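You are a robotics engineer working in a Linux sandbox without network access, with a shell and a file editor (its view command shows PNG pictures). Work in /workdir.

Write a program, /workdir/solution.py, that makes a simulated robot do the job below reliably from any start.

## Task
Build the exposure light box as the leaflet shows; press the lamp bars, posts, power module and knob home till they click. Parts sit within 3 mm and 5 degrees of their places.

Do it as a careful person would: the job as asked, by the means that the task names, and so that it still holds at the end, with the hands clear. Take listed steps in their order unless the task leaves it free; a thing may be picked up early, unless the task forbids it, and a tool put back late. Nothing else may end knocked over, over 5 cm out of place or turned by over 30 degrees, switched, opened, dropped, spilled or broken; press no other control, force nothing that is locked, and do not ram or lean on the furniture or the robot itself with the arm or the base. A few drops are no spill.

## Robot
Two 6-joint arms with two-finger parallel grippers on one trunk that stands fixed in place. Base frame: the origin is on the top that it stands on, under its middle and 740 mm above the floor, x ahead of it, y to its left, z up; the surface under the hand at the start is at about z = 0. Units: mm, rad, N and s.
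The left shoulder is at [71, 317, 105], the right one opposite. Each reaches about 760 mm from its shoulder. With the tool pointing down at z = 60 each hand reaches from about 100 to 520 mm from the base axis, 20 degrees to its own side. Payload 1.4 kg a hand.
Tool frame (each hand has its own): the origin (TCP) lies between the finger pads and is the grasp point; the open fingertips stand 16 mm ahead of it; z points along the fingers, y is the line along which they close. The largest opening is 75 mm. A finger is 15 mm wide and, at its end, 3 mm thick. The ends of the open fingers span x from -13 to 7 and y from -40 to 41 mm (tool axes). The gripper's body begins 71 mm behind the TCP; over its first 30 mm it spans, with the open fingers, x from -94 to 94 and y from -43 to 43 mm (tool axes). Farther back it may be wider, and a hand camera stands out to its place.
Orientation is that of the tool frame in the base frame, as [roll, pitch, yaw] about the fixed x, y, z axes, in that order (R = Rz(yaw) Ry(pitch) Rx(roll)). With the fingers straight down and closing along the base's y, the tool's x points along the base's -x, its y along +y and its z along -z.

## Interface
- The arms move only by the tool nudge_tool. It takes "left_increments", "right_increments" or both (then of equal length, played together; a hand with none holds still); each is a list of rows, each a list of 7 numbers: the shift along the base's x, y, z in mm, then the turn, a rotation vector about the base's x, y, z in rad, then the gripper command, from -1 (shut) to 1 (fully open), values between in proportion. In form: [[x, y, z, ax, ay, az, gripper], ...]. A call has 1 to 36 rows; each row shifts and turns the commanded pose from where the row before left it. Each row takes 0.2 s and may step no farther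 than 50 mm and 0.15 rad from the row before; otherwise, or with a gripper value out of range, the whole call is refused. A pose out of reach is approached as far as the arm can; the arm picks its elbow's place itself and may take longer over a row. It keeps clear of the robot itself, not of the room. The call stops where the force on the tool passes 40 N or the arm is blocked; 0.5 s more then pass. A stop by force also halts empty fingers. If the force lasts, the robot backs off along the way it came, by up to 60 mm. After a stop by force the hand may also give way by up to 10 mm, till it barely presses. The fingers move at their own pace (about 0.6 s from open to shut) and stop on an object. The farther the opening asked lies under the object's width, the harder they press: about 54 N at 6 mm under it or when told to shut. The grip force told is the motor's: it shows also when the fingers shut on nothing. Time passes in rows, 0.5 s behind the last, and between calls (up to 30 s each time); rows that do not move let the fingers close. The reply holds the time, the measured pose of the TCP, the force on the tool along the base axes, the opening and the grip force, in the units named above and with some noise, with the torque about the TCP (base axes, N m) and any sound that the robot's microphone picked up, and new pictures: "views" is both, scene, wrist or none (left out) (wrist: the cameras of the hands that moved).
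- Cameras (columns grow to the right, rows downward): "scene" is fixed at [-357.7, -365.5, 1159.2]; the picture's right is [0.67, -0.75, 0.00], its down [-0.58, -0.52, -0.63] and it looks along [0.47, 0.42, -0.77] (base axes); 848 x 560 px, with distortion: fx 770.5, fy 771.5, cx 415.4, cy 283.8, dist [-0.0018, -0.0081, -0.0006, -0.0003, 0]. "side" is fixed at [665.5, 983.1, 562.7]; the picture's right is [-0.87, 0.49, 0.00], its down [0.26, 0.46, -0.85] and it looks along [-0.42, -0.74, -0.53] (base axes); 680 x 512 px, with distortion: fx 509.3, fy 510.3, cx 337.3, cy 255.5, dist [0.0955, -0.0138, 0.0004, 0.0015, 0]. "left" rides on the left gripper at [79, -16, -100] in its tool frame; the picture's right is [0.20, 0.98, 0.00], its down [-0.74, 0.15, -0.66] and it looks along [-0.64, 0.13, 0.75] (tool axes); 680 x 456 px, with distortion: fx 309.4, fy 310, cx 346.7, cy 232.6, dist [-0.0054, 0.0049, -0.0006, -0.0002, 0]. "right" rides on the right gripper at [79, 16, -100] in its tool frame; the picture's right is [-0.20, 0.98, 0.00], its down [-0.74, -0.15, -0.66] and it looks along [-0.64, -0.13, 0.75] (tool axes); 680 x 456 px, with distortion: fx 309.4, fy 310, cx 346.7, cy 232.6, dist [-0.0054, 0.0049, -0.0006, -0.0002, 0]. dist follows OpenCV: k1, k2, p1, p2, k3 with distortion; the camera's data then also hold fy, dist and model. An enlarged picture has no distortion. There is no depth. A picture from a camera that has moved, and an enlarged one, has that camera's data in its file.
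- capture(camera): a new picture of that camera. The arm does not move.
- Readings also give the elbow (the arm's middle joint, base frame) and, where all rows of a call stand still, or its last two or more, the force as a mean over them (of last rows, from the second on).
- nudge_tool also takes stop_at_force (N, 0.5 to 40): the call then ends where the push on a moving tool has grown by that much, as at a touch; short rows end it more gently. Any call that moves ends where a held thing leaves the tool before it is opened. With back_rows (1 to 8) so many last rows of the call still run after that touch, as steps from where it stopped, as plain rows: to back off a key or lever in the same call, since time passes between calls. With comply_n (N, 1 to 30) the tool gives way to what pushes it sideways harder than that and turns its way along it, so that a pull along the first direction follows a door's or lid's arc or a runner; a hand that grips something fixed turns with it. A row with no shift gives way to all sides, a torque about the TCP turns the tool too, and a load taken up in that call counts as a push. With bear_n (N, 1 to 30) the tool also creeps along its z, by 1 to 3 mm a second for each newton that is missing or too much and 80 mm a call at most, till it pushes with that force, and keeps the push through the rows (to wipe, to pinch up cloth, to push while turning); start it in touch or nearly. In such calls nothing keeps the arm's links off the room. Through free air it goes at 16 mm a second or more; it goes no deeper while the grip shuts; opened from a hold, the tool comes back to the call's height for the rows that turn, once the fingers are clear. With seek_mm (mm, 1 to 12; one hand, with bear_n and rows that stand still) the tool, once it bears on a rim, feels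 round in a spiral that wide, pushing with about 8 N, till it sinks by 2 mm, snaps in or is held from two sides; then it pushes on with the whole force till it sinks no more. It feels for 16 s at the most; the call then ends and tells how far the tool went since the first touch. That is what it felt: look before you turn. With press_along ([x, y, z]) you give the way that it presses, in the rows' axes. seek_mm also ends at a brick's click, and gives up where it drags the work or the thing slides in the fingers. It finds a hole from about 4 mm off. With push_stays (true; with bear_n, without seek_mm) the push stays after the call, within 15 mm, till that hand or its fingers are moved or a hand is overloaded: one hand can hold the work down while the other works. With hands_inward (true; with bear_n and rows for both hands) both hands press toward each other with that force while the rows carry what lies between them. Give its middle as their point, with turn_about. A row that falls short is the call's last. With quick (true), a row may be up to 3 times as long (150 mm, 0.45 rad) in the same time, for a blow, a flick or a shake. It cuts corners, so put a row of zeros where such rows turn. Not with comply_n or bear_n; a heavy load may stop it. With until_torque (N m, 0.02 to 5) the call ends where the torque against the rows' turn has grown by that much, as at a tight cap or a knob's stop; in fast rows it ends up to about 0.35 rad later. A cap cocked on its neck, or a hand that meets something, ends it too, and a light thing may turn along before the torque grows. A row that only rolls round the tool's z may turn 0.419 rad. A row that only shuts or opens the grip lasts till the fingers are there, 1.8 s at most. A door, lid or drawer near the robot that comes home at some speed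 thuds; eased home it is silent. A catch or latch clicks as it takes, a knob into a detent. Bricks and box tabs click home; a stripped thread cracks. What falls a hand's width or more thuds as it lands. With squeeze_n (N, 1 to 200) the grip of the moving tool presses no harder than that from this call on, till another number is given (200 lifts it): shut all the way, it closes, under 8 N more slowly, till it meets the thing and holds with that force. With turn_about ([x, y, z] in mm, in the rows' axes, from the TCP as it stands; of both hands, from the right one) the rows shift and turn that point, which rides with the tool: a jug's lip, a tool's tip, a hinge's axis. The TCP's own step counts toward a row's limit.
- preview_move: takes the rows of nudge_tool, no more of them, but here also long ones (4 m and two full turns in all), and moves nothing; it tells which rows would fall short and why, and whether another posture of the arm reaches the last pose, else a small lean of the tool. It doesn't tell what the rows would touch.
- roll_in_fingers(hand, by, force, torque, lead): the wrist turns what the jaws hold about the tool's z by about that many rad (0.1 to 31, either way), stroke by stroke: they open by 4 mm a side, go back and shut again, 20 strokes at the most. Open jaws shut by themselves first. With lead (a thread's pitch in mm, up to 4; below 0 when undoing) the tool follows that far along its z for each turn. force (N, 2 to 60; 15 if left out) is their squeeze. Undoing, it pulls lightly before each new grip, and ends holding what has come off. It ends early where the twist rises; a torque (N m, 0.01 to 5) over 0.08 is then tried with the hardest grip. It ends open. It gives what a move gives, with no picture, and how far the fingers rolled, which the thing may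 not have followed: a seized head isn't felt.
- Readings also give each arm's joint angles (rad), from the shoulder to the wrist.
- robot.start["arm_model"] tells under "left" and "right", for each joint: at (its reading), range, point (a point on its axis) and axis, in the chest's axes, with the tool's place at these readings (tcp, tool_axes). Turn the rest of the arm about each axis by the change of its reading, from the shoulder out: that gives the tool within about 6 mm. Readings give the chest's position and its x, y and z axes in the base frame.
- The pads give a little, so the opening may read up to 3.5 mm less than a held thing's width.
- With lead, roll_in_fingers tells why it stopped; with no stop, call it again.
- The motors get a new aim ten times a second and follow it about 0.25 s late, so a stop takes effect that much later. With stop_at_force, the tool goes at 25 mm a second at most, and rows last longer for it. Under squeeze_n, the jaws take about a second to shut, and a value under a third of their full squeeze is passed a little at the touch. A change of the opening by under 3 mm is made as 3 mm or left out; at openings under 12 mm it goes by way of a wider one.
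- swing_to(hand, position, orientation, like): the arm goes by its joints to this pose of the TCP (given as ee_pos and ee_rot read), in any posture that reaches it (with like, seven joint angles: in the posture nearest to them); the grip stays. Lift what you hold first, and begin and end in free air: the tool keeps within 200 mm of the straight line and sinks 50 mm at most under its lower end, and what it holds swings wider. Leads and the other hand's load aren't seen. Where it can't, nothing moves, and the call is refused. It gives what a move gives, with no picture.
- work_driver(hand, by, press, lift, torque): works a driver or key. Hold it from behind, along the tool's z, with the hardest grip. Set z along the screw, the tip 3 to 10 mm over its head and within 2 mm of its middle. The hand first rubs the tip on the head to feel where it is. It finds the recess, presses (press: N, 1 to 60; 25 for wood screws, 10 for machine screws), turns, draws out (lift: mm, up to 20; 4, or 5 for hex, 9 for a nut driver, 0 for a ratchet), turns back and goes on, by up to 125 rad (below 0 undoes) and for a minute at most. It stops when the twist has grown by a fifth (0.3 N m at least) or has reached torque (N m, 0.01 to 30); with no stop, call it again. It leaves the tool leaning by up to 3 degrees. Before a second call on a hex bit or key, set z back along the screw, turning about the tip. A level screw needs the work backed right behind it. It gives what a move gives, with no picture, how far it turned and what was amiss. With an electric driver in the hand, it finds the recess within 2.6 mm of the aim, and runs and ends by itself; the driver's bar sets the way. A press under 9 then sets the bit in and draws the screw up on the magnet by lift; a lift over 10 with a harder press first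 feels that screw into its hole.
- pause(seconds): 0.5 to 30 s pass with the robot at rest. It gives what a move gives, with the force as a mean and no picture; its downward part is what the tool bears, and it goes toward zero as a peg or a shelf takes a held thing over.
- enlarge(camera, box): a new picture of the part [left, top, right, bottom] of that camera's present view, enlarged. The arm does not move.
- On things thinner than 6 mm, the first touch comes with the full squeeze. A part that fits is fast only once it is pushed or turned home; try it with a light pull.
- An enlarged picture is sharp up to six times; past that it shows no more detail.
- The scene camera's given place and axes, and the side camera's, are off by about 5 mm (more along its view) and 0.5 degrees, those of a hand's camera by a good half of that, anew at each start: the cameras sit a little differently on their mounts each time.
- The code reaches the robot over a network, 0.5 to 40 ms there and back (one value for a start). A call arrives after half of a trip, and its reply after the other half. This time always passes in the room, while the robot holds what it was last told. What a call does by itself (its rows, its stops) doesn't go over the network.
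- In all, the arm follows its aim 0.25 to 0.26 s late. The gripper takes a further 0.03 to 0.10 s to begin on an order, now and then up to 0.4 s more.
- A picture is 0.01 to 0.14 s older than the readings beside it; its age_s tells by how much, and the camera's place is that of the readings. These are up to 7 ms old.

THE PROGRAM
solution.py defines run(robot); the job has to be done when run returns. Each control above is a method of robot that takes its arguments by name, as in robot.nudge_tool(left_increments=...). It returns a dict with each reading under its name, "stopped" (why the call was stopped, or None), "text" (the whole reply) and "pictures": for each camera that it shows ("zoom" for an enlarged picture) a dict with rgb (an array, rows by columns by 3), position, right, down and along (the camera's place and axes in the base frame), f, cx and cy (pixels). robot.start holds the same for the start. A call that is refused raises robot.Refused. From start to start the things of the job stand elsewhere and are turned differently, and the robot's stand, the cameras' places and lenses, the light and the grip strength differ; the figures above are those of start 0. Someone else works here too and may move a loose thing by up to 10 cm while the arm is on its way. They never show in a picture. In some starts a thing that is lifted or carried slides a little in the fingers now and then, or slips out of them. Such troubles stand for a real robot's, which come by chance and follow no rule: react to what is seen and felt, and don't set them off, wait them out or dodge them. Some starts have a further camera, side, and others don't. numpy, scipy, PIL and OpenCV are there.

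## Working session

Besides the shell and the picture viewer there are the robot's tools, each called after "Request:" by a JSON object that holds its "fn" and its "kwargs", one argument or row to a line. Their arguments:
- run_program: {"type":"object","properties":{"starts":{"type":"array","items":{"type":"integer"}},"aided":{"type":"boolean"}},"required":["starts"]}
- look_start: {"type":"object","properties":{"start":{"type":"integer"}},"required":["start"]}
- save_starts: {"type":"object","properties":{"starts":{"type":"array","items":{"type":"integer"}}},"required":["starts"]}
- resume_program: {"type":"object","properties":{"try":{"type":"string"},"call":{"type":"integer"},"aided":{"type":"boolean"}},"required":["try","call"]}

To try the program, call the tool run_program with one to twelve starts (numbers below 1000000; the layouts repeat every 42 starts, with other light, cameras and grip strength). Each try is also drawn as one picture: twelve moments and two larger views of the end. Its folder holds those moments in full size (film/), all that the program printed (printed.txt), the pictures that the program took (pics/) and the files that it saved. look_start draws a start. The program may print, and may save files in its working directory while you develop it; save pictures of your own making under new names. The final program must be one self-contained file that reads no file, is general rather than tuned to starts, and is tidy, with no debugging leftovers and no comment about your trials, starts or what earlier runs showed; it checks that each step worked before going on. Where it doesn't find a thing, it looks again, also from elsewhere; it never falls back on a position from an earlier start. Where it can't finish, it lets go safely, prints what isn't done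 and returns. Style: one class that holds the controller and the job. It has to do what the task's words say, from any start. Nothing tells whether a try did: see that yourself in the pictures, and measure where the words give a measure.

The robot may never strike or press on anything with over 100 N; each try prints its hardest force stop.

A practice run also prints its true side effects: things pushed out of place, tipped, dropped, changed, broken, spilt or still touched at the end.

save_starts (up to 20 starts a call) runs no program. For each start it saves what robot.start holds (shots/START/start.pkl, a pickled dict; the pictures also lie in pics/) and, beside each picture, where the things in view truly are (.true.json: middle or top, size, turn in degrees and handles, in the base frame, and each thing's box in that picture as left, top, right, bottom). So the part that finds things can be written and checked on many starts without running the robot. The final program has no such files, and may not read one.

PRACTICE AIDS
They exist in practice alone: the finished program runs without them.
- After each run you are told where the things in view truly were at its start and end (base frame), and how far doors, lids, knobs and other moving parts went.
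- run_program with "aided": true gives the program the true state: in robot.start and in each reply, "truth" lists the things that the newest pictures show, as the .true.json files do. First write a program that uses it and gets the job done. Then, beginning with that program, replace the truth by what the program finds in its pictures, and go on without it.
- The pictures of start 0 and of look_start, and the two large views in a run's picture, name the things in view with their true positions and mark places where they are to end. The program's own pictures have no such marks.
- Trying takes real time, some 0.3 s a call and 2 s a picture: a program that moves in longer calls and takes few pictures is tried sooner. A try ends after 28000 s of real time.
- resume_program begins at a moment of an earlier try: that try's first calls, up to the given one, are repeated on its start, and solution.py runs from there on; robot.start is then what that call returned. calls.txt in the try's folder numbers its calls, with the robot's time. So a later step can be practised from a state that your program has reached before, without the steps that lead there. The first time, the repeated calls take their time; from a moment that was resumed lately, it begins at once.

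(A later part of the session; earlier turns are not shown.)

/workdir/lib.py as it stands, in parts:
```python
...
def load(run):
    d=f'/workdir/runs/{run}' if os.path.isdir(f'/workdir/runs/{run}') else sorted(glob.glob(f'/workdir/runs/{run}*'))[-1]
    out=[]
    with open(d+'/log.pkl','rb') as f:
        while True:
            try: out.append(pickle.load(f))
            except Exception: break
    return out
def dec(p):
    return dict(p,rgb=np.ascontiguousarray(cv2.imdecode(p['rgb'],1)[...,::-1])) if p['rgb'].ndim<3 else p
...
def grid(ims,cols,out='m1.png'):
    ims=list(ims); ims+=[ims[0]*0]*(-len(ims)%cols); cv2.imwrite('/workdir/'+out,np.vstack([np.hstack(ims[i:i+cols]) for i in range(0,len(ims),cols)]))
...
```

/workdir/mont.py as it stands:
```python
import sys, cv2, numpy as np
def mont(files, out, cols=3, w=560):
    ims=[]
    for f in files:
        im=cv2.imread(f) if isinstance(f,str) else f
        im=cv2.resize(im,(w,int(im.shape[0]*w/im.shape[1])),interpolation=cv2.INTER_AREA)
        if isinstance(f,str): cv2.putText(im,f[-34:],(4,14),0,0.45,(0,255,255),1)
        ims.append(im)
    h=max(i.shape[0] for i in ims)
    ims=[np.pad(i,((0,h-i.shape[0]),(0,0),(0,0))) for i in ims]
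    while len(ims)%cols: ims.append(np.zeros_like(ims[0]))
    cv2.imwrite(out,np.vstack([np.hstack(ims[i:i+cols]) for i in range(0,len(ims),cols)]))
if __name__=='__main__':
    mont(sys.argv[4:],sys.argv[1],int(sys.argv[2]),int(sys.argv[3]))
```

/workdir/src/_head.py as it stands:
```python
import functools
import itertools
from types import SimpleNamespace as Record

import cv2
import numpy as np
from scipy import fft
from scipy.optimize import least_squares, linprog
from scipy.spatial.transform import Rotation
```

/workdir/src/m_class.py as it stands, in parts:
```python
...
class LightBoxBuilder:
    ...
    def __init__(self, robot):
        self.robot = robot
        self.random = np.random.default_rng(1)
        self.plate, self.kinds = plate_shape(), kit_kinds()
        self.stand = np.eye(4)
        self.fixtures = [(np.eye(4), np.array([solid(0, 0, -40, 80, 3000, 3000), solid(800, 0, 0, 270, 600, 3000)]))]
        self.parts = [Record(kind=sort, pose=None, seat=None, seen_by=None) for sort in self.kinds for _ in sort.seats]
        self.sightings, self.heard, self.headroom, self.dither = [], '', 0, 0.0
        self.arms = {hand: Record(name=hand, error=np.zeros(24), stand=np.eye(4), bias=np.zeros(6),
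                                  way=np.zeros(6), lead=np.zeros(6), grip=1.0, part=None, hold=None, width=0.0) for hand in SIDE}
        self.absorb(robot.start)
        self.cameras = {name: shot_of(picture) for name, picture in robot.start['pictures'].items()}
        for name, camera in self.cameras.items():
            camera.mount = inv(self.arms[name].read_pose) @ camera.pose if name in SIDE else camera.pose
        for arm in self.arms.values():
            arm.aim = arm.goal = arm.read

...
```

Request:
{"fn": "run_program", "kwargs": {
  "starts": [3,5],
  "aided": true
}}

```text
start 3: the program crashed; ended at 588 s after 439 calls; force stops 0; side effects: uv post2 is still touched; picture: runs/019_start3/film.png
truly, at the start (base frame, mm): short wall middle [184.0, 587.0, 41.0], turned -85.0 degrees; short wall middle [218.0, 590.0, 41.0], turned -85.0 degrees; long wall middle [252.0, 592.0, 41.0], turned -85.0 degrees; long wall middle [286.0, 595.0, 41.0], turned -85.0 degrees; glass top middle [403.0, 605.0, 17.0], turned -85.0 degrees; pressure lid middle [466.0, 63.0, 28.0], turned -85.0 degrees; lamp bar middle [186.0, 16.0, 14.0], turned -142.0 degrees; lamp bar middle [287.0, -52.0, 17.0], turned -169.0 degrees; lamp bar middle [319.0, 56.0, 17.0], turned -85.0 degrees; lamp bar middle [275.0, -197.0, 8.0], turned -33.0 degrees; corner post middle [276.0, -93.0, 52.0], turned -85.0 degrees; corner post middle [330.0, -88.0, 52.0], turned -85.0 degrees; corner post middle [385.0, -84.0, 52.0], turned -85.0 degrees; corner post middle [440.0, -79.0, 52.0], turned -85.0 degrees; power module middle [87.0, 453.0, 12.0], turned 19.0 degrees; timer knob middle [110.0, 111.0, 10.0], turned -24.0 degrees
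truly, at the end (base frame, mm): short wall middle [184.0, 587.0, 41.0], turned -85.0 degrees; short wall middle [218.0, 590.0, 41.0], turned -85.0 degrees; long wall middle [252.0, 592.0, 41.0], turned -85.0 degrees; long wall middle [286.0, 595.0, 41.0], turned -85.0 degrees; glass top middle [403.0, 605.0, 17.0], turned -85.0 degrees; pressure lid middle [466.0, 63.0, 28.0], turned -85.0 degrees; lamp bar middle [473.0, 320.0, 36.0], turned 95.0 degrees; lamp bar middle [366.0, 311.0, 36.0], turned 95.0 degrees; lamp bar middle [437.0, 317.0, 36.0], turned -85.0 degrees; lamp bar middle [401.0, 314.0, 36.0], turned -86.0 degrees; corner post middle [490.0, 427.0, 62.0], turned 4.0 degrees; corner post middle [508.0, 218.0, 62.0], turned 5.0 degrees; corner post middle [329.0, 413.0, 79.0], turned 5.0 degrees; corner post middle [440.0, -79.0, 52.0], turned -85.0 degrees; power module middle [295.0, 360.0, 38.0], turned 95.0 degrees; timer knob middle [306.0, 236.0, 44.0], turned -74.0 degrees
Traceback (most recent call last):
  File "solution.py", line 1690, in run
    _R=_Rec(robot); _run(_R)
                    ~~~~^^^^
  File "solution.py", line 1664, in run
    b=LightBoxBuilder(robot); b.survey(); tie_truth(b); b.build()
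                                                        ~~~~~~~^^
  File "solution.py", line 1660, in build
    self.advance(sort, seat)
    ~~~~~~~~~~~~^^^^^^^^^^^^
  File "solution.py", line 1646, in advance
    (self.put_down if move.put.place else self.insert)(holder, move.put)
    ~~~~~~~~~~~~~~~~~~~~~~~~~~~~~~~~~~~~~~~~~~~~~~~~~~^^^^^^^^^^^^^^^^^^
  File "solution.py", line 1631, in insert
    self.enter(arm, stop)
    ~~~~~~~~~~^^^^^^^^^^^
  File "solution.py", line 1596, in enter
    raise RuntimeError(f'the {part.kind.name} is not made out in the fingers')
RuntimeError: the corner post is not made out in the fingers

start 5: the program crashed; ended at 947 s after 730 calls; force stops 0; side effects: uv end1 is still touched; picture: runs/019_start5/film.png
truly, at the start (base frame, mm): short wall middle [244.0, 369.0, 41.0], turned -96.0 degrees; short wall middle [278.0, 366.0, 41.0], turned -96.0 degrees; long wall middle [312.0, 363.0, 41.0], turned -96.0 degrees; long wall middle [346.0, 359.0, 41.0], turned -96.0 degrees; glass top middle [483.0, 387.0, 17.0], turned 175.0 degrees; pressure lid middle [485.0, -306.0, 28.0], turned -97.0 degrees; lamp bar middle [193.0, -168.0, 17.0], turned -96.0 degrees; lamp bar middle [213.0, -437.0, 8.0], turned -151.0 degrees; lamp bar middle [280.0, -177.0, 17.0], turned -96.0 degrees; lamp bar middle [362.0, -163.0, 17.0], turned -76.0 degrees; corner post middle [211.0, -316.0, 52.0], turned -96.0 degrees; corner post middle [265.0, -321.0, 52.0], turned -96.0 degrees; corner post middle [320.0, -327.0, 52.0], turned -96.0 degrees; corner post middle [375.0, -332.0, 52.0], turned -96.0 degrees; power module middle [238.0, 134.0, 21.0], turned -96.0 degrees; timer knob middle [239.0, -168.0, 19.0], turned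 13.0 degrees
truly, at the end (base frame, mm): short wall middle [245.0, 368.0, 41.0], turned -96.0 degrees; short wall middle [430.0, 164.0, 130.0], turned 175.0 degrees; long wall middle [496.0, 53.0, 96.0], turned 91.0 degrees; long wall middle [347.0, 65.0, 63.0], turned 84.0 degrees; glass top middle [483.0, 386.0, 17.0], turned 175.0 degrees; pressure lid middle [484.0, -307.0, 28.0], turned -97.0 degrees; lamp bar middle [480.0, 52.0, 36.0], turned -96.0 degrees; lamp bar middle [409.0, 60.0, 36.0], turned -96.0 degrees; lamp bar middle [444.0, 56.0, 36.0], turned -96.0 degrees; lamp bar middle [373.0, 64.0, 36.0], turned -96.0 degrees; corner post middle [517.0, 154.0, 62.0], turned -6.0 degrees; corner post middle [336.0, -38.0, 62.0], turned -96.0 degrees; corner post middle [358.0, 171.0, 62.0], turned -6.0 degrees; corner post middle [495.0, -55.0, 62.0], turned -96.0 degrees; power module middle [313.0, 125.0, 38.0], turned -96.0 degrees; timer knob middle [300.0, 1.0, 44.0], turned 31.0 degrees
Traceback (most recent call last):
  File "solution.py", line 1690, in run
    _R=_Rec(robot); _run(_R)
                    ~~~~^^^^
  File "solution.py", line 1664, in run
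    b=LightBoxBuilder(robot); b.survey(); tie_truth(b); b.build()
                                                        ~~~~~~~^^
  File "solution.py", line 1660, in build
    self.advance(sort, seat)
    ~~~~~~~~~~~~^^^^^^^^^^^^
  File "solution.py", line 1646, in advance
    (self.put_down if move.put.place else self.insert)(holder, move.put)
    ~~~~~~~~~~~~~~~~~~~~~~~~~~~~~~~~~~~~~~~~~~~~~~~~~~^^^^^^^^^^^^^^^^^^
  File "solution.py", line 1631, in insert
    self.enter(arm, stop)
    ~~~~~~~~~~^^^^^^^^^^^
  File "solution.py", line 1608, in enter
    raise RuntimeError(f'the {part.kind.name} does not go into its seat')
RuntimeError: the short wall does not go into its seat
```

```bash
cd /workdir; for r in runs/019*; do echo $r; grep -E "SEATED|land|grasp|travel" $r/trace.txt | cut -c1-200; tail -3 $r/trace.txt; done
```

```text
runs/019_start3
[58 t125] travel: no clear way for the left arm
[72 t163] at grasp [0 -0.6 0.8 -0.2 0 0.0]
[89 t187] land 0 [-0.7 0.4 -3.1 0 -0.2 -0.2] 2.86 [0.4 0.  0.6]
[103 t203] SEATED lamp bar True [-0.1 0.3 0.4 0.1 0 -0.3]
[115 t219] at grasp [-1.8 -1.5 0.8 0.2 0 -0.3]
[137 t240] land 0 [-0.1 0.7 -3.2 0.1 0 0.2] 3.21 [-0.4 -0.8  1.8]
[151 t255] SEATED lamp bar True [0 0.4 0.3 0.2 0 0.3]
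[164 t269] at grasp [2.0 -0.7 1.3 0 0.3 0.4]
[180 t289] land 0 [-0.2 0.7 -3.5 0.1 -0.1 -0.2] 3.35 [1.1 0.4 1.2]
[193 t302] SEATED lamp bar True [-0.3 0.2 0.3 0.2 0 -0.3]
[206 t322] at grasp [-0.1 -0.5 0.3 0 0 0.0]
[223 t347] land 0 [-0.6 0.6 -3.6 0 0.0 0.1] 3.52 [0.5 0.8 0.8]
[236 t361] SEATED lamp bar True [-0.1 0.3 0.3 0.1 0 0.3]
[249 t374] at grasp [1.1 -0.2 0.5 0.1 -0.1 0.1]
[265 t392] land 0 [0.2 0.7 -4.7 0 0 0.2] 4.7 [-0.1 -0.5  1.4]
[279 t408] SEATED power module True [0 0.1 -1.6 -0.1 0 0.5]
[291 t422] at grasp [0.3 0.6 -0.2 0.3 -0.1 -0.3]
[307 t440] land 0 [0 0.3 -3.3 0.3 0 0.0] 3.21 [-0.2  0.2  2.1]
[321 t456] SEATED timer knob True [-0.1 0.1 0.6 -0.3 -0.5 -0.5]
[334 t469] at grasp [2.2 -2.2 2.9 0.5 0.5 -0.1]
[356 t492] land 0 [-0.2 0 -3.8 0.2 0 0.2] 3.74 [ 0.8  0.3 -0.4]
[370 t510] SEATED corner post True [0.5 1.9 0.1 0.4 -0.2 -0.5]
[383 t523] at grasp [1.1 -0.1 2.5 0.4 0.3 -0.0]
[399 t541] land 0 [0 0.7 -3.5 0.1 0.1 0.2] 3.52 [ 0.8 -0.8  0.3]
[414 t560] SEATED corner post True [0.7 1.7 -0.6 0.5 -0.1 0.1]
[426 t573] at grasp [1.8 -1.3 2.6 0.4 0.1 -0.2]
[432 t579] CP
[432 t579] plan corner post 0.32 [(left [-105.0 -80.0 33.0] 30 18.0 0.0)]
[439 t588] sight 19.4 0.81 0.21 [(left 177 0.79 [-0.1 0.1]) (scene 123 0.79 [0 0.1]) (side 99 0.88 [0.1 -0.1])] [0.31 0.33 0.36] moved [0.9 -0.7 0.4 -0.2 0.1 0.5] sd [0.2 0.2 0.3 0.2 0.2 0.3] true ([0.7 0.5 0.4] 0.1 0)
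runs/019_start5
[62 t140] travel: no clear way for the left arm
[76 t175] at grasp [-1.5 -0.6 -1.2 0.2 -0.1 0.1]
[92 t192] land 0 [0 1.2 -3.2 0.3 0.1 -0.1] 3.08 [ 1.7 -1.5  1.4]
[106 t208] SEATED lamp bar True [-0.1 0.4 0.3 0.2 0 -0.1]
[119 t221] at grasp [0.3 -0.1 0.1 0.1 -0.1 0.1]
[135 t238] land 0 [0.3 0.2 -3.6 0.1 0 0.0] 3.58 [ 0.4 -1.3  0.6]
[150 t255] SEATED lamp bar True [0.0 0.4 0.2 0.4 0.1 0.3]
[163 t269] at grasp [1.1 0.4 0.7 0 0.1 -0.0]
[170 t275] travel: no clear way for the right arm
[180 t294] land 0 [-0.5 0.5 -3.1 -0.3 0.2 0.1] 2.78 [1.  0.7 2.5]
[193 t308] SEATED lamp bar True [0.2 0.3 0.4 0.5 0 -0.1]
[205 t320] at grasp [0.6 0.3 0.4 -0.1 0.2 -0.0]
[221 t336] land 0 [0.6 0.8 -3.3 0.3 0.1 -0.2] 3.1 [0.3 0.4 0.5]
[234 t350] SEATED lamp bar True [0.0 0.3 0.3 0.5 -0.1 -0.4]
[245 t365] at grasp [-0.2 -0.7 0.7 -0.1 -0.1 0.1]
[251 t371] travel: no clear way for the left arm
[260 t386] land 0 [-0.9 0.5 -4.7 0.1 0.1 0.1] 4.61 [ 0.3  0.6 -0.6]
[273 t402] SEATED power module True [-0.1 0 -1.6 0 0.1 -0.0]
[286 t416] at grasp [-0.1 -0.9 0.3 0.1 0.1 0.0]
[293 t421] travel: no clear way for the right arm
[303 t437] land 0 [-0.4 0.5 -5.1 0 0.1 0.1] 5.04 [-0.3 -0.3  0.6]
[316 t452] SEATED timer knob True [-0.5 0.6 0 0.4 -0.4 0.2]
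[316 t452] travel: no clear way for the left arm
[330 t473] at grasp [2.1 -1.7 1.4 0.3 0.3 -0.1]
[352 t496] land 0 [-1.1 -0.2 -5.3 -0.1 0 0.1] 5.27 [ 0.   0.  -0.4]
[366 t513] SEATED corner post True [0.0 0.2 0.1 -0.1 -0.2 -0.6]
[379 t525] at grasp [0.9 0.1 1.5 0.1 0 0.2]
[395 t542] land 0 [-0.5 0 -2.4 0 -0.1 -0.1] 2.42 [ 1.7  0.3 -0.4]
[407 t557] SEATED corner post True [-0.1 0.5 0.1 0.1 -0.1 -0.7]
[420 t569] at grasp [1.1 -1.1 0.7 0.2 0.2 0.0]
[427 t575] travel: no clear way for the right arm
[436 t592] land 0 [-0.5 -0.4 -1.9 0 0.3 0.0] 1.9 [ 0.1  0.2 -0.3]
[439 t596] land 1 [-0.5 -0.4 -3.3 0 0.1 -0.1] 3.32 [0.5 1.1 0.6]
[452 t613] SEATED corner post True [0.3 0.6 0 0.1 -0.3 -0.6]
[465 t627] at grasp [0.7 -0.8 0.3 0.4 0.1 -0.1]
[481 t643] land 0 [-0.4 -0.1 -5.1 -0.1 -0.3 0.1] 5.06 [-0.2 -0.3 -0.4]
[493 t658] SEATED corner post True [-0.2 0.6 0.3 -0.1 -0.2 -0.8]
[506 t671] at grasp [-0.1 0.1 -0.2 -0.1 0.2 -0.0]
[532 t703] land 0 [-0.4 1.7 -5.0 0.2 -0.1 0.1] 4.72 [ 0.6 -0.5 -0.8]
[541 t714] SEATED long wall False [6.0 -1.0 41.4 2.3 -3.8 4.6]
[554 t730] at grasp [-0.3 -1.1 -0.9 0.3 0 -0.1]
[561 t736] travel: no clear way for the left arm
[577 t759] land 0 [-1.0 0.3 -6.0 0.1 0.2 -0.2] 5.57 [ 1.1 -0.9 -0.7]
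[586 t769] SEATED long wall False [-5.6 2.2 0.3 1.4 -0.1 -0.1]
[597 t785] at grasp [0.6 0 0.8 -0.2 0.3 0.0]
[618 t808] land 0 [-2.8 0.3 0.8 0.8 0.3 0.2] -1.85 [1.  0.8 3.3]
[621 t812] land 1 [-1.5 -3.7 8.4 0.6 0 0.5] -9.27 [0.1 0.6 6.5]
[624 t817] land 2 [-2.2 1.9 0.2 0.6 0.5 0.3] -0.94 [2.3 0.2 3.6]
[627 t822] land 3 [-2.1 -1.0 0.4 0.4 0.6 0.3] -0.85 [0.4 0.8 1.8]
[636 t831] land 4 [-2.2 0.9 0.7 0.7 0.6 0.4] -1.62 [2.  1.1 3.5]
[639 t835] land 5 [-1.7 0.4 0.6 0.4 0.7 0.5] -1.22 [0.7 1.6 2.1]
[642 t840] land 6 [-1.5 -0.7 0.6 0.5 0.8 0.6] -1.36 [0.2 1.9 2.5]
[645 t845] land 7 [-1.4 0.6 0.5 0.5 0.9 0.5] -1.21 [0.8 2.5 2.3]
[654 t854] land 8 [-1.4 0.6 0.6 0.5 0.5 0.5] -1.28 [2.  3.5 3.4]
[657 t858] land 9 [-1.0 -1.2 0.1 0.2 0.8 0.7] -0.48 [1.4 2.9 2.7]
[660 t863] land 10 [-0.9 0 0.7 0.8 0.8 0.6] -1.82 [2.  3.4 3.1]
[663 t868] land 11 [-1.0 0.7 0.8 0.7 0.8 0.3] -1.74 [0.6 3.1 1.1]
[672 t877] land 12 [-1.0 0.9 0.5 0.8 0.9 0.7] -1.58 [1.3 4.6 1.5]
[675 t882] land 13 [-0.6 1.0 0.7 0.8 1.0 0.6] -1.72 [0.9 3.9 2.8]
[678 t886] land 14 [0.6 -4.6 8.9 0.9 0.4 0.8] -10.04 [0.2 4.6 6.2]
[681 t891] land 15 [-0.4 1.2 0.1 0.6 0.9 0.7] -0.91 [0.9 4.5 2.4]
[696 t904] land 16 [-0.5 -5.3 9.0 0.9 0.4 0.8] -10.16 [0.7 5.4 6.7]
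[699 t909] land 17 [-1.0 3.1 0.6 1.0 1.1 0.8] -1.92 [1.  6.2 3.6]
[702 t913] land 18 [-0.2 -3.6 8.9 1.1 0.4 0.7] -10.38 [0.4 5.9 7.1]
[705 t918] land 19 [-0.8 3.1 0.5 1.0 0.8 0.6] -1.83 [1.4 6.4 3.4]
[720 t931] land 20 [-0.2 -2.4 8.7 1.1 0.2 0.5] -10.16 [1.3 6.5 5.7]
[723 t936] land 21 [-0.9 2.1 -0.1 0.7 0.7 0.6] -0.87 [1.7 7.1 2.7]
[726 t941] land 22 [0.4 -2.5 8.4 1.2 0.1 0.8] -10.01 [-0.3  7.3  7. ]
[729 t945] land 23 [0.6 -5.6 7.2 0.6 0.2 0.6] -8.0 [-0.6  8.1  7. ]
[723 t936] land 21 [-0.9 2.1 -0.1 0.7 0.7 0.6] -0.87 [1.7 7.1 2.7]
[726 t941] land 22 [0.4 -2.5 8.4 1.2 0.1 0.8] -10.01 [-0.3  7.3  7. ]
[729 t945] land 23 [0.6 -5.6 7.2 0.6 0.2 0.6] -8.0 [-0.6  8.1  7. ]
```

```bash
cd /workdir && ls -l --time-style=full-iso runs/019_start3/state_58.gz runs/019_start3/trace.txt runs/019_start5/state_62.gz runs/019_start5/trace.txt | awk '{print $5,$7,$9}'; python3 -c "
from lib import *
for r in ('019_start3','019_start5'):
    L=load(r)
    for n in ('nudge_tool','enlarge','capture'): d=[l[4] for l in L if l[1]==n]; print(r,n,len(d),round(sum(d)))
    for a in range(0,len(L)-100,100): print(a, round(sum(l[4] for l in L[a:a+100] if l[1]=='nudge_tool')/(L[a+99][3]['t']-L[a][3]['t']),2) if 't' in L[a][3] and 't' in L[a+99][3] else '', round(np.mean([l[4] for l in L[a:a+100] if l[1]=='enlarge']),2), end='; ')
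    print([(l[0],l[3]['heard']) for l in L if 'heard' in l[3]])
"; du -sh runs/019*; grep -E "press.*snap" runs/019*/trace.txt | cut -d: -f2 | cut -c1-110; sed -n '/^\[493/,/^\[618/p' runs/019_start5/trace.txt | grep -v CP | cut -c1-260
```

```text
26390 22:19:52.806939159 runs/019_start3/state_58.gz
20037 22:32:07.158965999 runs/019_start3/trace.txt
26251 22:20:04.490939586 runs/019_start5/state_62.gz
31003 22:43:16.318990456 runs/019_start5/trace.txt
019_start3 nudge_tool 275 693
019_start3 enlarge 152 107
019_start3 capture 12 11
0 0.78 0.75; 100 1.19 0.64; 200 1.25 0.72; 300 1.62 0.68; [(94, 'snap'), (142, 'snap'), (184, 'snap'), (227, 'snap'), (270, 'snap'), (312, 'snap'), (361, 'snap'), (405, 'snap')]
019_start5 nudge_tool 486 1302
019_start5 enlarge 227 158
019_start5 capture 17 14
0 0.8 0.78; 100 1.3 0.62; 200  0.67; 300  0.67; 400 1.42 0.73; 500 1.13 0.7; 600 2.24 0.71; [(97, 'snap'), (141, 'snap'), (184, 'snap'), (225, 'snap'), (265, 'snap'), (307, 'snap'), (357, 'snap'), (399, 'snap'), (444, 'snap'), (485, 'snap')]
116M	runs/019_start3
163M	runs/019_start5
[94 t195]   press 20 [-0.3 -1.4 -3.0 -0.6 0.4 -0.0] [ 1.  -0.2 18.1] snap
[142 t247]   press 20 [1.9 -1.6 -2.4 -0.6 -0.4 0.0] [-0.2  0.  18.8] snap
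[184 t294]   press 16 [-0.5 -1.1 -1.9 -0.1 0.3 -0.3] [-0.3 -0.5 13.3] snap
[227 t353]   press 16 [-1.0 -0.7 -2.7 -0.3 0.5 0.1] [ 1.8  1.  14.1] snap
[270 t399]   press 20 [-0.3 -1.1 -1.9 -0.5 -0.1 0.1] [-1.2  0.3 17.7] snap
[312 t447]   press 20 [0.8 -1.3 -1.6 -0.5 -0.5 -0.3] [ 2.1 -2.3 17.8] snap
[361 t500]   press 20 [0.8 -2.2 -3.2 -0.6 -0.4 0.1] [ 2.5 -0.9 19.6] snap
[405 t551]   press 24 [-0.9 -6.2 -6.9 -2.2 0.3 0.0] [-1.3 -0.3 21.9] snap
[97 t200]   press 20 [-0.4 -1.2 -6.1 -0.5 0.3 -0.2] [ 0.3  0.3 16.9] snap
[141 t246]   press 24 [-0.1 -2.5 -6.6 -1.0 0.5 0.0] [ 0.1 -0.2 21.6] snap
[184 t299]   press 16 [2.1 0.3 -3.6 0 -0.8 -0.0] [-0.1 -0.5 14. ] snap
[225 t342]   press 16 [1.7 0.2 -3.7 0.3 -0.7 -0.3] [ 0.   0.4 14. ] snap
[265 t393]   press 20 [0.9 -1.7 -4.0 -0.7 -0.1 -0.1] [-3.1  0.1 17.2] snap
[307 t443]   press 16 [1.2 0.5 -2.5 0.3 -0.4 0.1] [ 1.   0.7 14.1] snap
[357 t504]   press 20 [2.5 -5.3 -9.7 -2.2 -0.1 -0.6] [-0.8 -0.4 15.7] snap
[399 t548]   press 16 [1.0 -2.0 -3.8 -0.7 -0.5 -0.1] [ 0.9 -1.7 13.8] snap
[444 t604]   press 20 [4.5 0 -7.2 -0.2 -1.7 -0.4] [-1.3 -0.3 18.3] snap
[485 t649]   press 16 [0.8 0.4 -2.3 0.1 -0.6 -0.1] [ 0.4 -0.4 14.3] snap
[493 t658] sight 27.4 0.79 0.73 [(side 227 0.87 [-0.2 0.2]) (right 191 0.69 [0.0 0.6])] [0.39 0.26] moved [0.3 0 -0.1 -0.5 -0.2 -0.8] sd [0.4 0.3 0.3 0.1 0.1 0.3] true ([-0.8 0.2 -0.2] -0.4 0)
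[493 t658] SEATED corner post True [-0.2 0.6 0.3 -0.1 -0.2 -0.8]
[493 t658] plan long wall 2.21 [(left [-290.0 -144.0 10.0] 50 14.4 [0 0 0]) (left [0.0 80.0 93.0] 50 12.7 0.0)]
[497 t662] inspect long wall [200] 0.86 0.97 [(scene 249 0.86 [0.0 -0.7]) (left 198 0.87 [-0.1 -0.3]) (side 149 0.86 [2.0 0.9])] moved [-1.4 -1.6 1.5 -0.1 0.1 0.1] true ([-1.5 -1.7 0.5] 0.3 0)
[497 t662] plan long wall 2.21 [(left [-292.0 -145.0 12.0] 50 13.5 [0 0 0]) (left [0.0 80.0 93.0] 50 12.7 0.0)]
[505 t669] sight 19.5 0.8 0.92 [(scene 233 0.88 [0.8 -1.0]) (side 105 0.53 [3.3 -0.1]) (left 102 0.9 [0.2 -0.8])] [1.6 0.9 1.6] moved [-1.2 -1.5 1.0 -0.5 0.2 0.2] sd [1.0 0.6 0.6 0.2 0.1 0.0] true ([-2.6 -2.9 1.5] 0.5 0)
[506 t671] at grasp [-0.1 0.1 -0.2 -0.1 0.2 -0.0]
[513 t677] sight 3.0 0.83 0.9 [(scene 225 0.93 [0.1 -0.7]) (side 85 0.87 [2.6 1.2]) (left 84 0.55 [0.5 0.4])] [1.6 0.9 1.6] moved [0.6 0.9 1.0 1.2 -0.3 0.1] sd [0.5 0.5 0.9 0.1 0.1 0.1] true ([-2.0 -2.3 2.1] 0.2 0)
[513 t677] plan long wall 0.74 [(left [0.0 80.0 93.0] 50 11.5 0.0)]
[520 t691] sight 3.0 0.79 0.68 [(side 143 0.73 [-0.8 1.2]) (left 82 0.9 [1.2 2.3])] [0.9 0.52] moved [-0.6 -0.4 -3.6 1.2 -0.7 0.0] sd [0.4 0.5 0.3 0.1 0.1 0.1] true ([0.9 5.1 -1.1] -0.7 1)
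[525 t695] sight 3.0 0.65 0.7 [(side 141 0.73 [-0.4 0.4]) (left 78 0.52 [0.7 -0.0])] [0.9 0.52] moved [-0.8 -0.6 -3.3 0 -0.6 -0.6] sd [0.6 0.5 0.5 0.1 0.1 0.2] true ([0.1 5.8 -2.8] -1.3 1)
[530 t699] sight 3.0 0.61 0.7 [(side 143 0.69 [0.1 0.1]) (left 79 0.48 [-0.2 -0.1])] [0.9 0.53] moved [0.5 0 -0.9 0 -0.5 -0.7] sd [0.6 0.5 0.5 0.1 0.1 0.2] true ([0.2 6.5 -4.1] -1.4 1)
[532 t703] land 0 [-0.4 1.7 -5.0 0.2 -0.1 0.1] 4.72 [ 0.6 -0.5 -0.8]
[533 t707] lowered [5.6 -0.5 35.2 1.8 -2.3 -0.0] [-1.   1.7 10.7]
[541 t714] sight 11.2 0.22 0.5 [(side 156 0.18 [0.0 -0.0]) (left 73 0.36 [-0.4 -0.1]) (scene 38 0.12 [0 0.1])] [0.5 0.9 0.24] moved [0.4 0.2 0.8 0.1 -1.5 4.6] sd [0.5 0.4 0.4 0.7 0.2 0.2] true ([8.5 1.3 10.8] 1.9 19)
[541 t714] SEATED long wall False [6.0 -1.0 41.4 2.3 -3.8 4.6]
[541 t714] plan long wall 1.17 [(left [-290.0 -110.0 10.0] 20 23.6 [0 0 0]) (left [0.0 -80.0 93.0] 20 25.6 0.0)]
[545 t720] inspect long wall [163] 0.8 0.99 [(scene 298 0.81 [-0.3 -0.1]) (side 93 0.82 [0.2 0.1]) (left 143 0.78 [0 -0.0])] moved [-0.8 -0.8 0.9 -0.3 0.1 0.1] true ([-1.4 -1.0 -0.1] 0.3 0)
[545 t720] plan long wall 1.17 [(left [-291.0 -111.0 11.0] 20 24.7 [0 0 0]) (left [0.0 -80.0 93.0] 20 25.6 0.0)]
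[553 t727] sight 19.1 0.81 0.99 [(scene 285 0.8 [-0.4 -0.2]) (left 150 0.84 [0.8 0.5]) (side 84 0.78 [0.8 0.5])] [1.6 0.9 0.75] moved [0.4 -0.5 0.4 0.1 0.2 0.2] sd [1.0 0.5 0.6 0.1 0.1 0.0] true ([-1.0 -1.5 0.3] 0.5 0)
[554 t730] at grasp [-0.3 -1.1 -0.9 0.3 0 -0.1]
[561 t736] sight 3.3 0.78 0.99 [(scene 273 0.97 [-0.1 -0.3]) (side 85 0.87 [0.4 0.0]) (left 106 0.23 [0.3 0.1])] [1.6 0.9 0.79] moved [-0.4 0.8 1.6 1.1 -0.3 -0.3] sd [0.8 0.5 0.9 0.1 0.1 0.1] true ([-2.0 -1.5 1.9] 0 1)
[561 t736] plan long wall 0.47 [(left [0.0 -80.0 93.0] 20 24.3 0.0)]
[561 t736] travel: no clear way for the left arm
[569 t751] sight 3.3 0.89 0.66 [(side 119 0.87 [0.0 0.0]) (left 99 0.9 [-0.1 -0.1]) (scene 81 0.94 [-0.4 -0.2])] [0.5 0.36 0.29] moved [-0.7 1.7 0.2 1.3 -1.3 0.5] sd [0.4 0.2 0.3 0.1 0.1 0.1] true ([-1.1 0.4 0.6] 0 2)
[575 t755] sight 3.3 0.9 0.66 [(side 118 0.91 [0.1 0.0]) (left 100 0.9 [-0.2 -0.0]) (scene 85 0.89 [-0.2 -0.1])] [0.6 0.37 0.28] moved [0.0 0.2 0.2 0 -0.1 0.0] sd [0.5 0.3 0.3 0.1 0.1 0.1] true ([-1.8 0.3 0.6] 0.6 1)
[577 t759] land 0 [-1.0 0.3 -6.0 0.1 0.2 -0.2] 5.57 [ 1.1 -0.9 -0.7]
[578 t762] lowered [-0.4 0.7 0.5 0.2 -0.2 -0.0] [ 0.  -0.6  1.9]
[586 t769] sight 11.2 0.72 0.52 [(side 120 0.79 [0 0.0]) (left 140 0.65 [-0.1 -0.0]) (scene 58 0.76 [-0.1 -0.1])] [0.26 0.31 0.18] moved [-5.0 1.5 -0.4 1.3 0.2 -0.1] sd [0.5 0.3 0.4 0.1 0.1 0.1] true ([-6.6 1.3 -0.3] 0.3 0)
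[586 t769] SEATED long wall False [-5.6 2.2 0.3 1.4 -0.1 -0.1]
[586 t769] plan short wall 1.08 [(left [-290.0 -178.0 10.0] 20 17.2 [0 0 0]) (left [-105.0 0 93.0] 20 32.9 0.0)]
[589 t776] inspect short wall [97] 0.84 0.98 [(left 189 0.86 [0.9 -0.2]) (scene 108 0.82 [-1.7 -0.7])] moved [-0.3 -2.6 1.2 -0.2 0.2 0.2] true ([-0.7 -2.4 0.2] 0.5 0)
[589 t776] plan short wall 1.09 [(left [-291.0 -180.0 12.0] 20 15.3 [0 0 0]) (left [-105.0 0 93.0] 20 32.9 0.0)]
[596 t783] sight 19.1 0.88 0.99 [(scene 172 0.87 [0.2 0.4]) (left 144 0.91 [-0.6 0.4])] [1.6 0.9] moved [-1.3 0.4 2.1 -0.1 0 0.0] sd [1.1 0.7 1.0 0.1 0.1 0.0] true ([-2.0 -1.9 2.2] 0.5 0)
[597 t785] at grasp [0.6 0 0.8 -0.2 0.3 0.0]
[603 t792] sight 3.0 0.79 0.99 [(scene 215 0.82 [-0.9 -2.2]) (left 121 0.75 [0.8 -0.3])] [1.6 0.9] moved [0.5 0.5 -4.0 0.7 -0.4 0.2] sd [0.7 0.5 0.8 0.1 0.1 0.1] true ([-2.1 -0.7 -1.6] -0.3 0)
[603 t792] plan short wall 0.38 [(left [-105.0 0 93.0] 20 35.8 0.0)]
[610 t800] sight 3.0 0.77 0.79 [(scene 192 0.8 [-0.4 -0.3]) (left 119 0.68 [-0.4 -0.4]) (side 114 0.81 [-0.3 -0.2])] [0.47 0.52 0.49] moved [-0.1 -0.1 2.5 0.8 0.2 0.1] sd [0.3 0.3 0.4 0.1 0.1 0.1] true ([-0.9 0.3 -0.2] -0.3 1)
[616 t804] sight 3.0 0.78 0.8 [(scene 202 0.76 [-0.5 -0.2]) (left 116 0.78 [-0.2 -0.4]) (side 115 0.81 [-0.2 -0.0])] [0.48 0.52 0.5] moved [-1.1 0.1 0.1 -0.1 0.2 0.2] sd [0.3 0.3 0.4 0.1 0.1 0.1] true ([0 -0.1 0.7] 0 1)
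[618 t808] land 0 [-2.8 0.3 0.8 0.8 0.3 0.2] -1.85 [1.  0.8 3.3]
```

```bash
cd /workdir && cat > pv.py <<'EOF'
# pv.py RUN cols width call call ... : montage of the pictures of these calls
import sys
from lib import *
L={l[0]:l for l in load(sys.argv[1])}; ims=[]; w=int(sys.argv[3])
for a in sys.argv[4:]:
    lo,hi=(a.split('-')*2)[:2]
    for n in range(int(lo),int(hi)+1):
        for k,p in L[n][3]['pictures'].items():
            im=cv2.resize(dec(p)['rgb'][...,::-1],(w,w*2//3),interpolation=cv2.INTER_AREA); im=((im/255.)**0.7*255).astype(np.uint8)
            cv2.putText(im,f"{n} {L[n][2].get('camera')}",(4,16),0,.55,(0,255,255),1); ims.append(im)
grid(ims,int(sys.argv[2]))
EOF
python3 pv.py 019_start5 3 560 518-520 539-541 573-575 614-616
```

```text
(no output)
```

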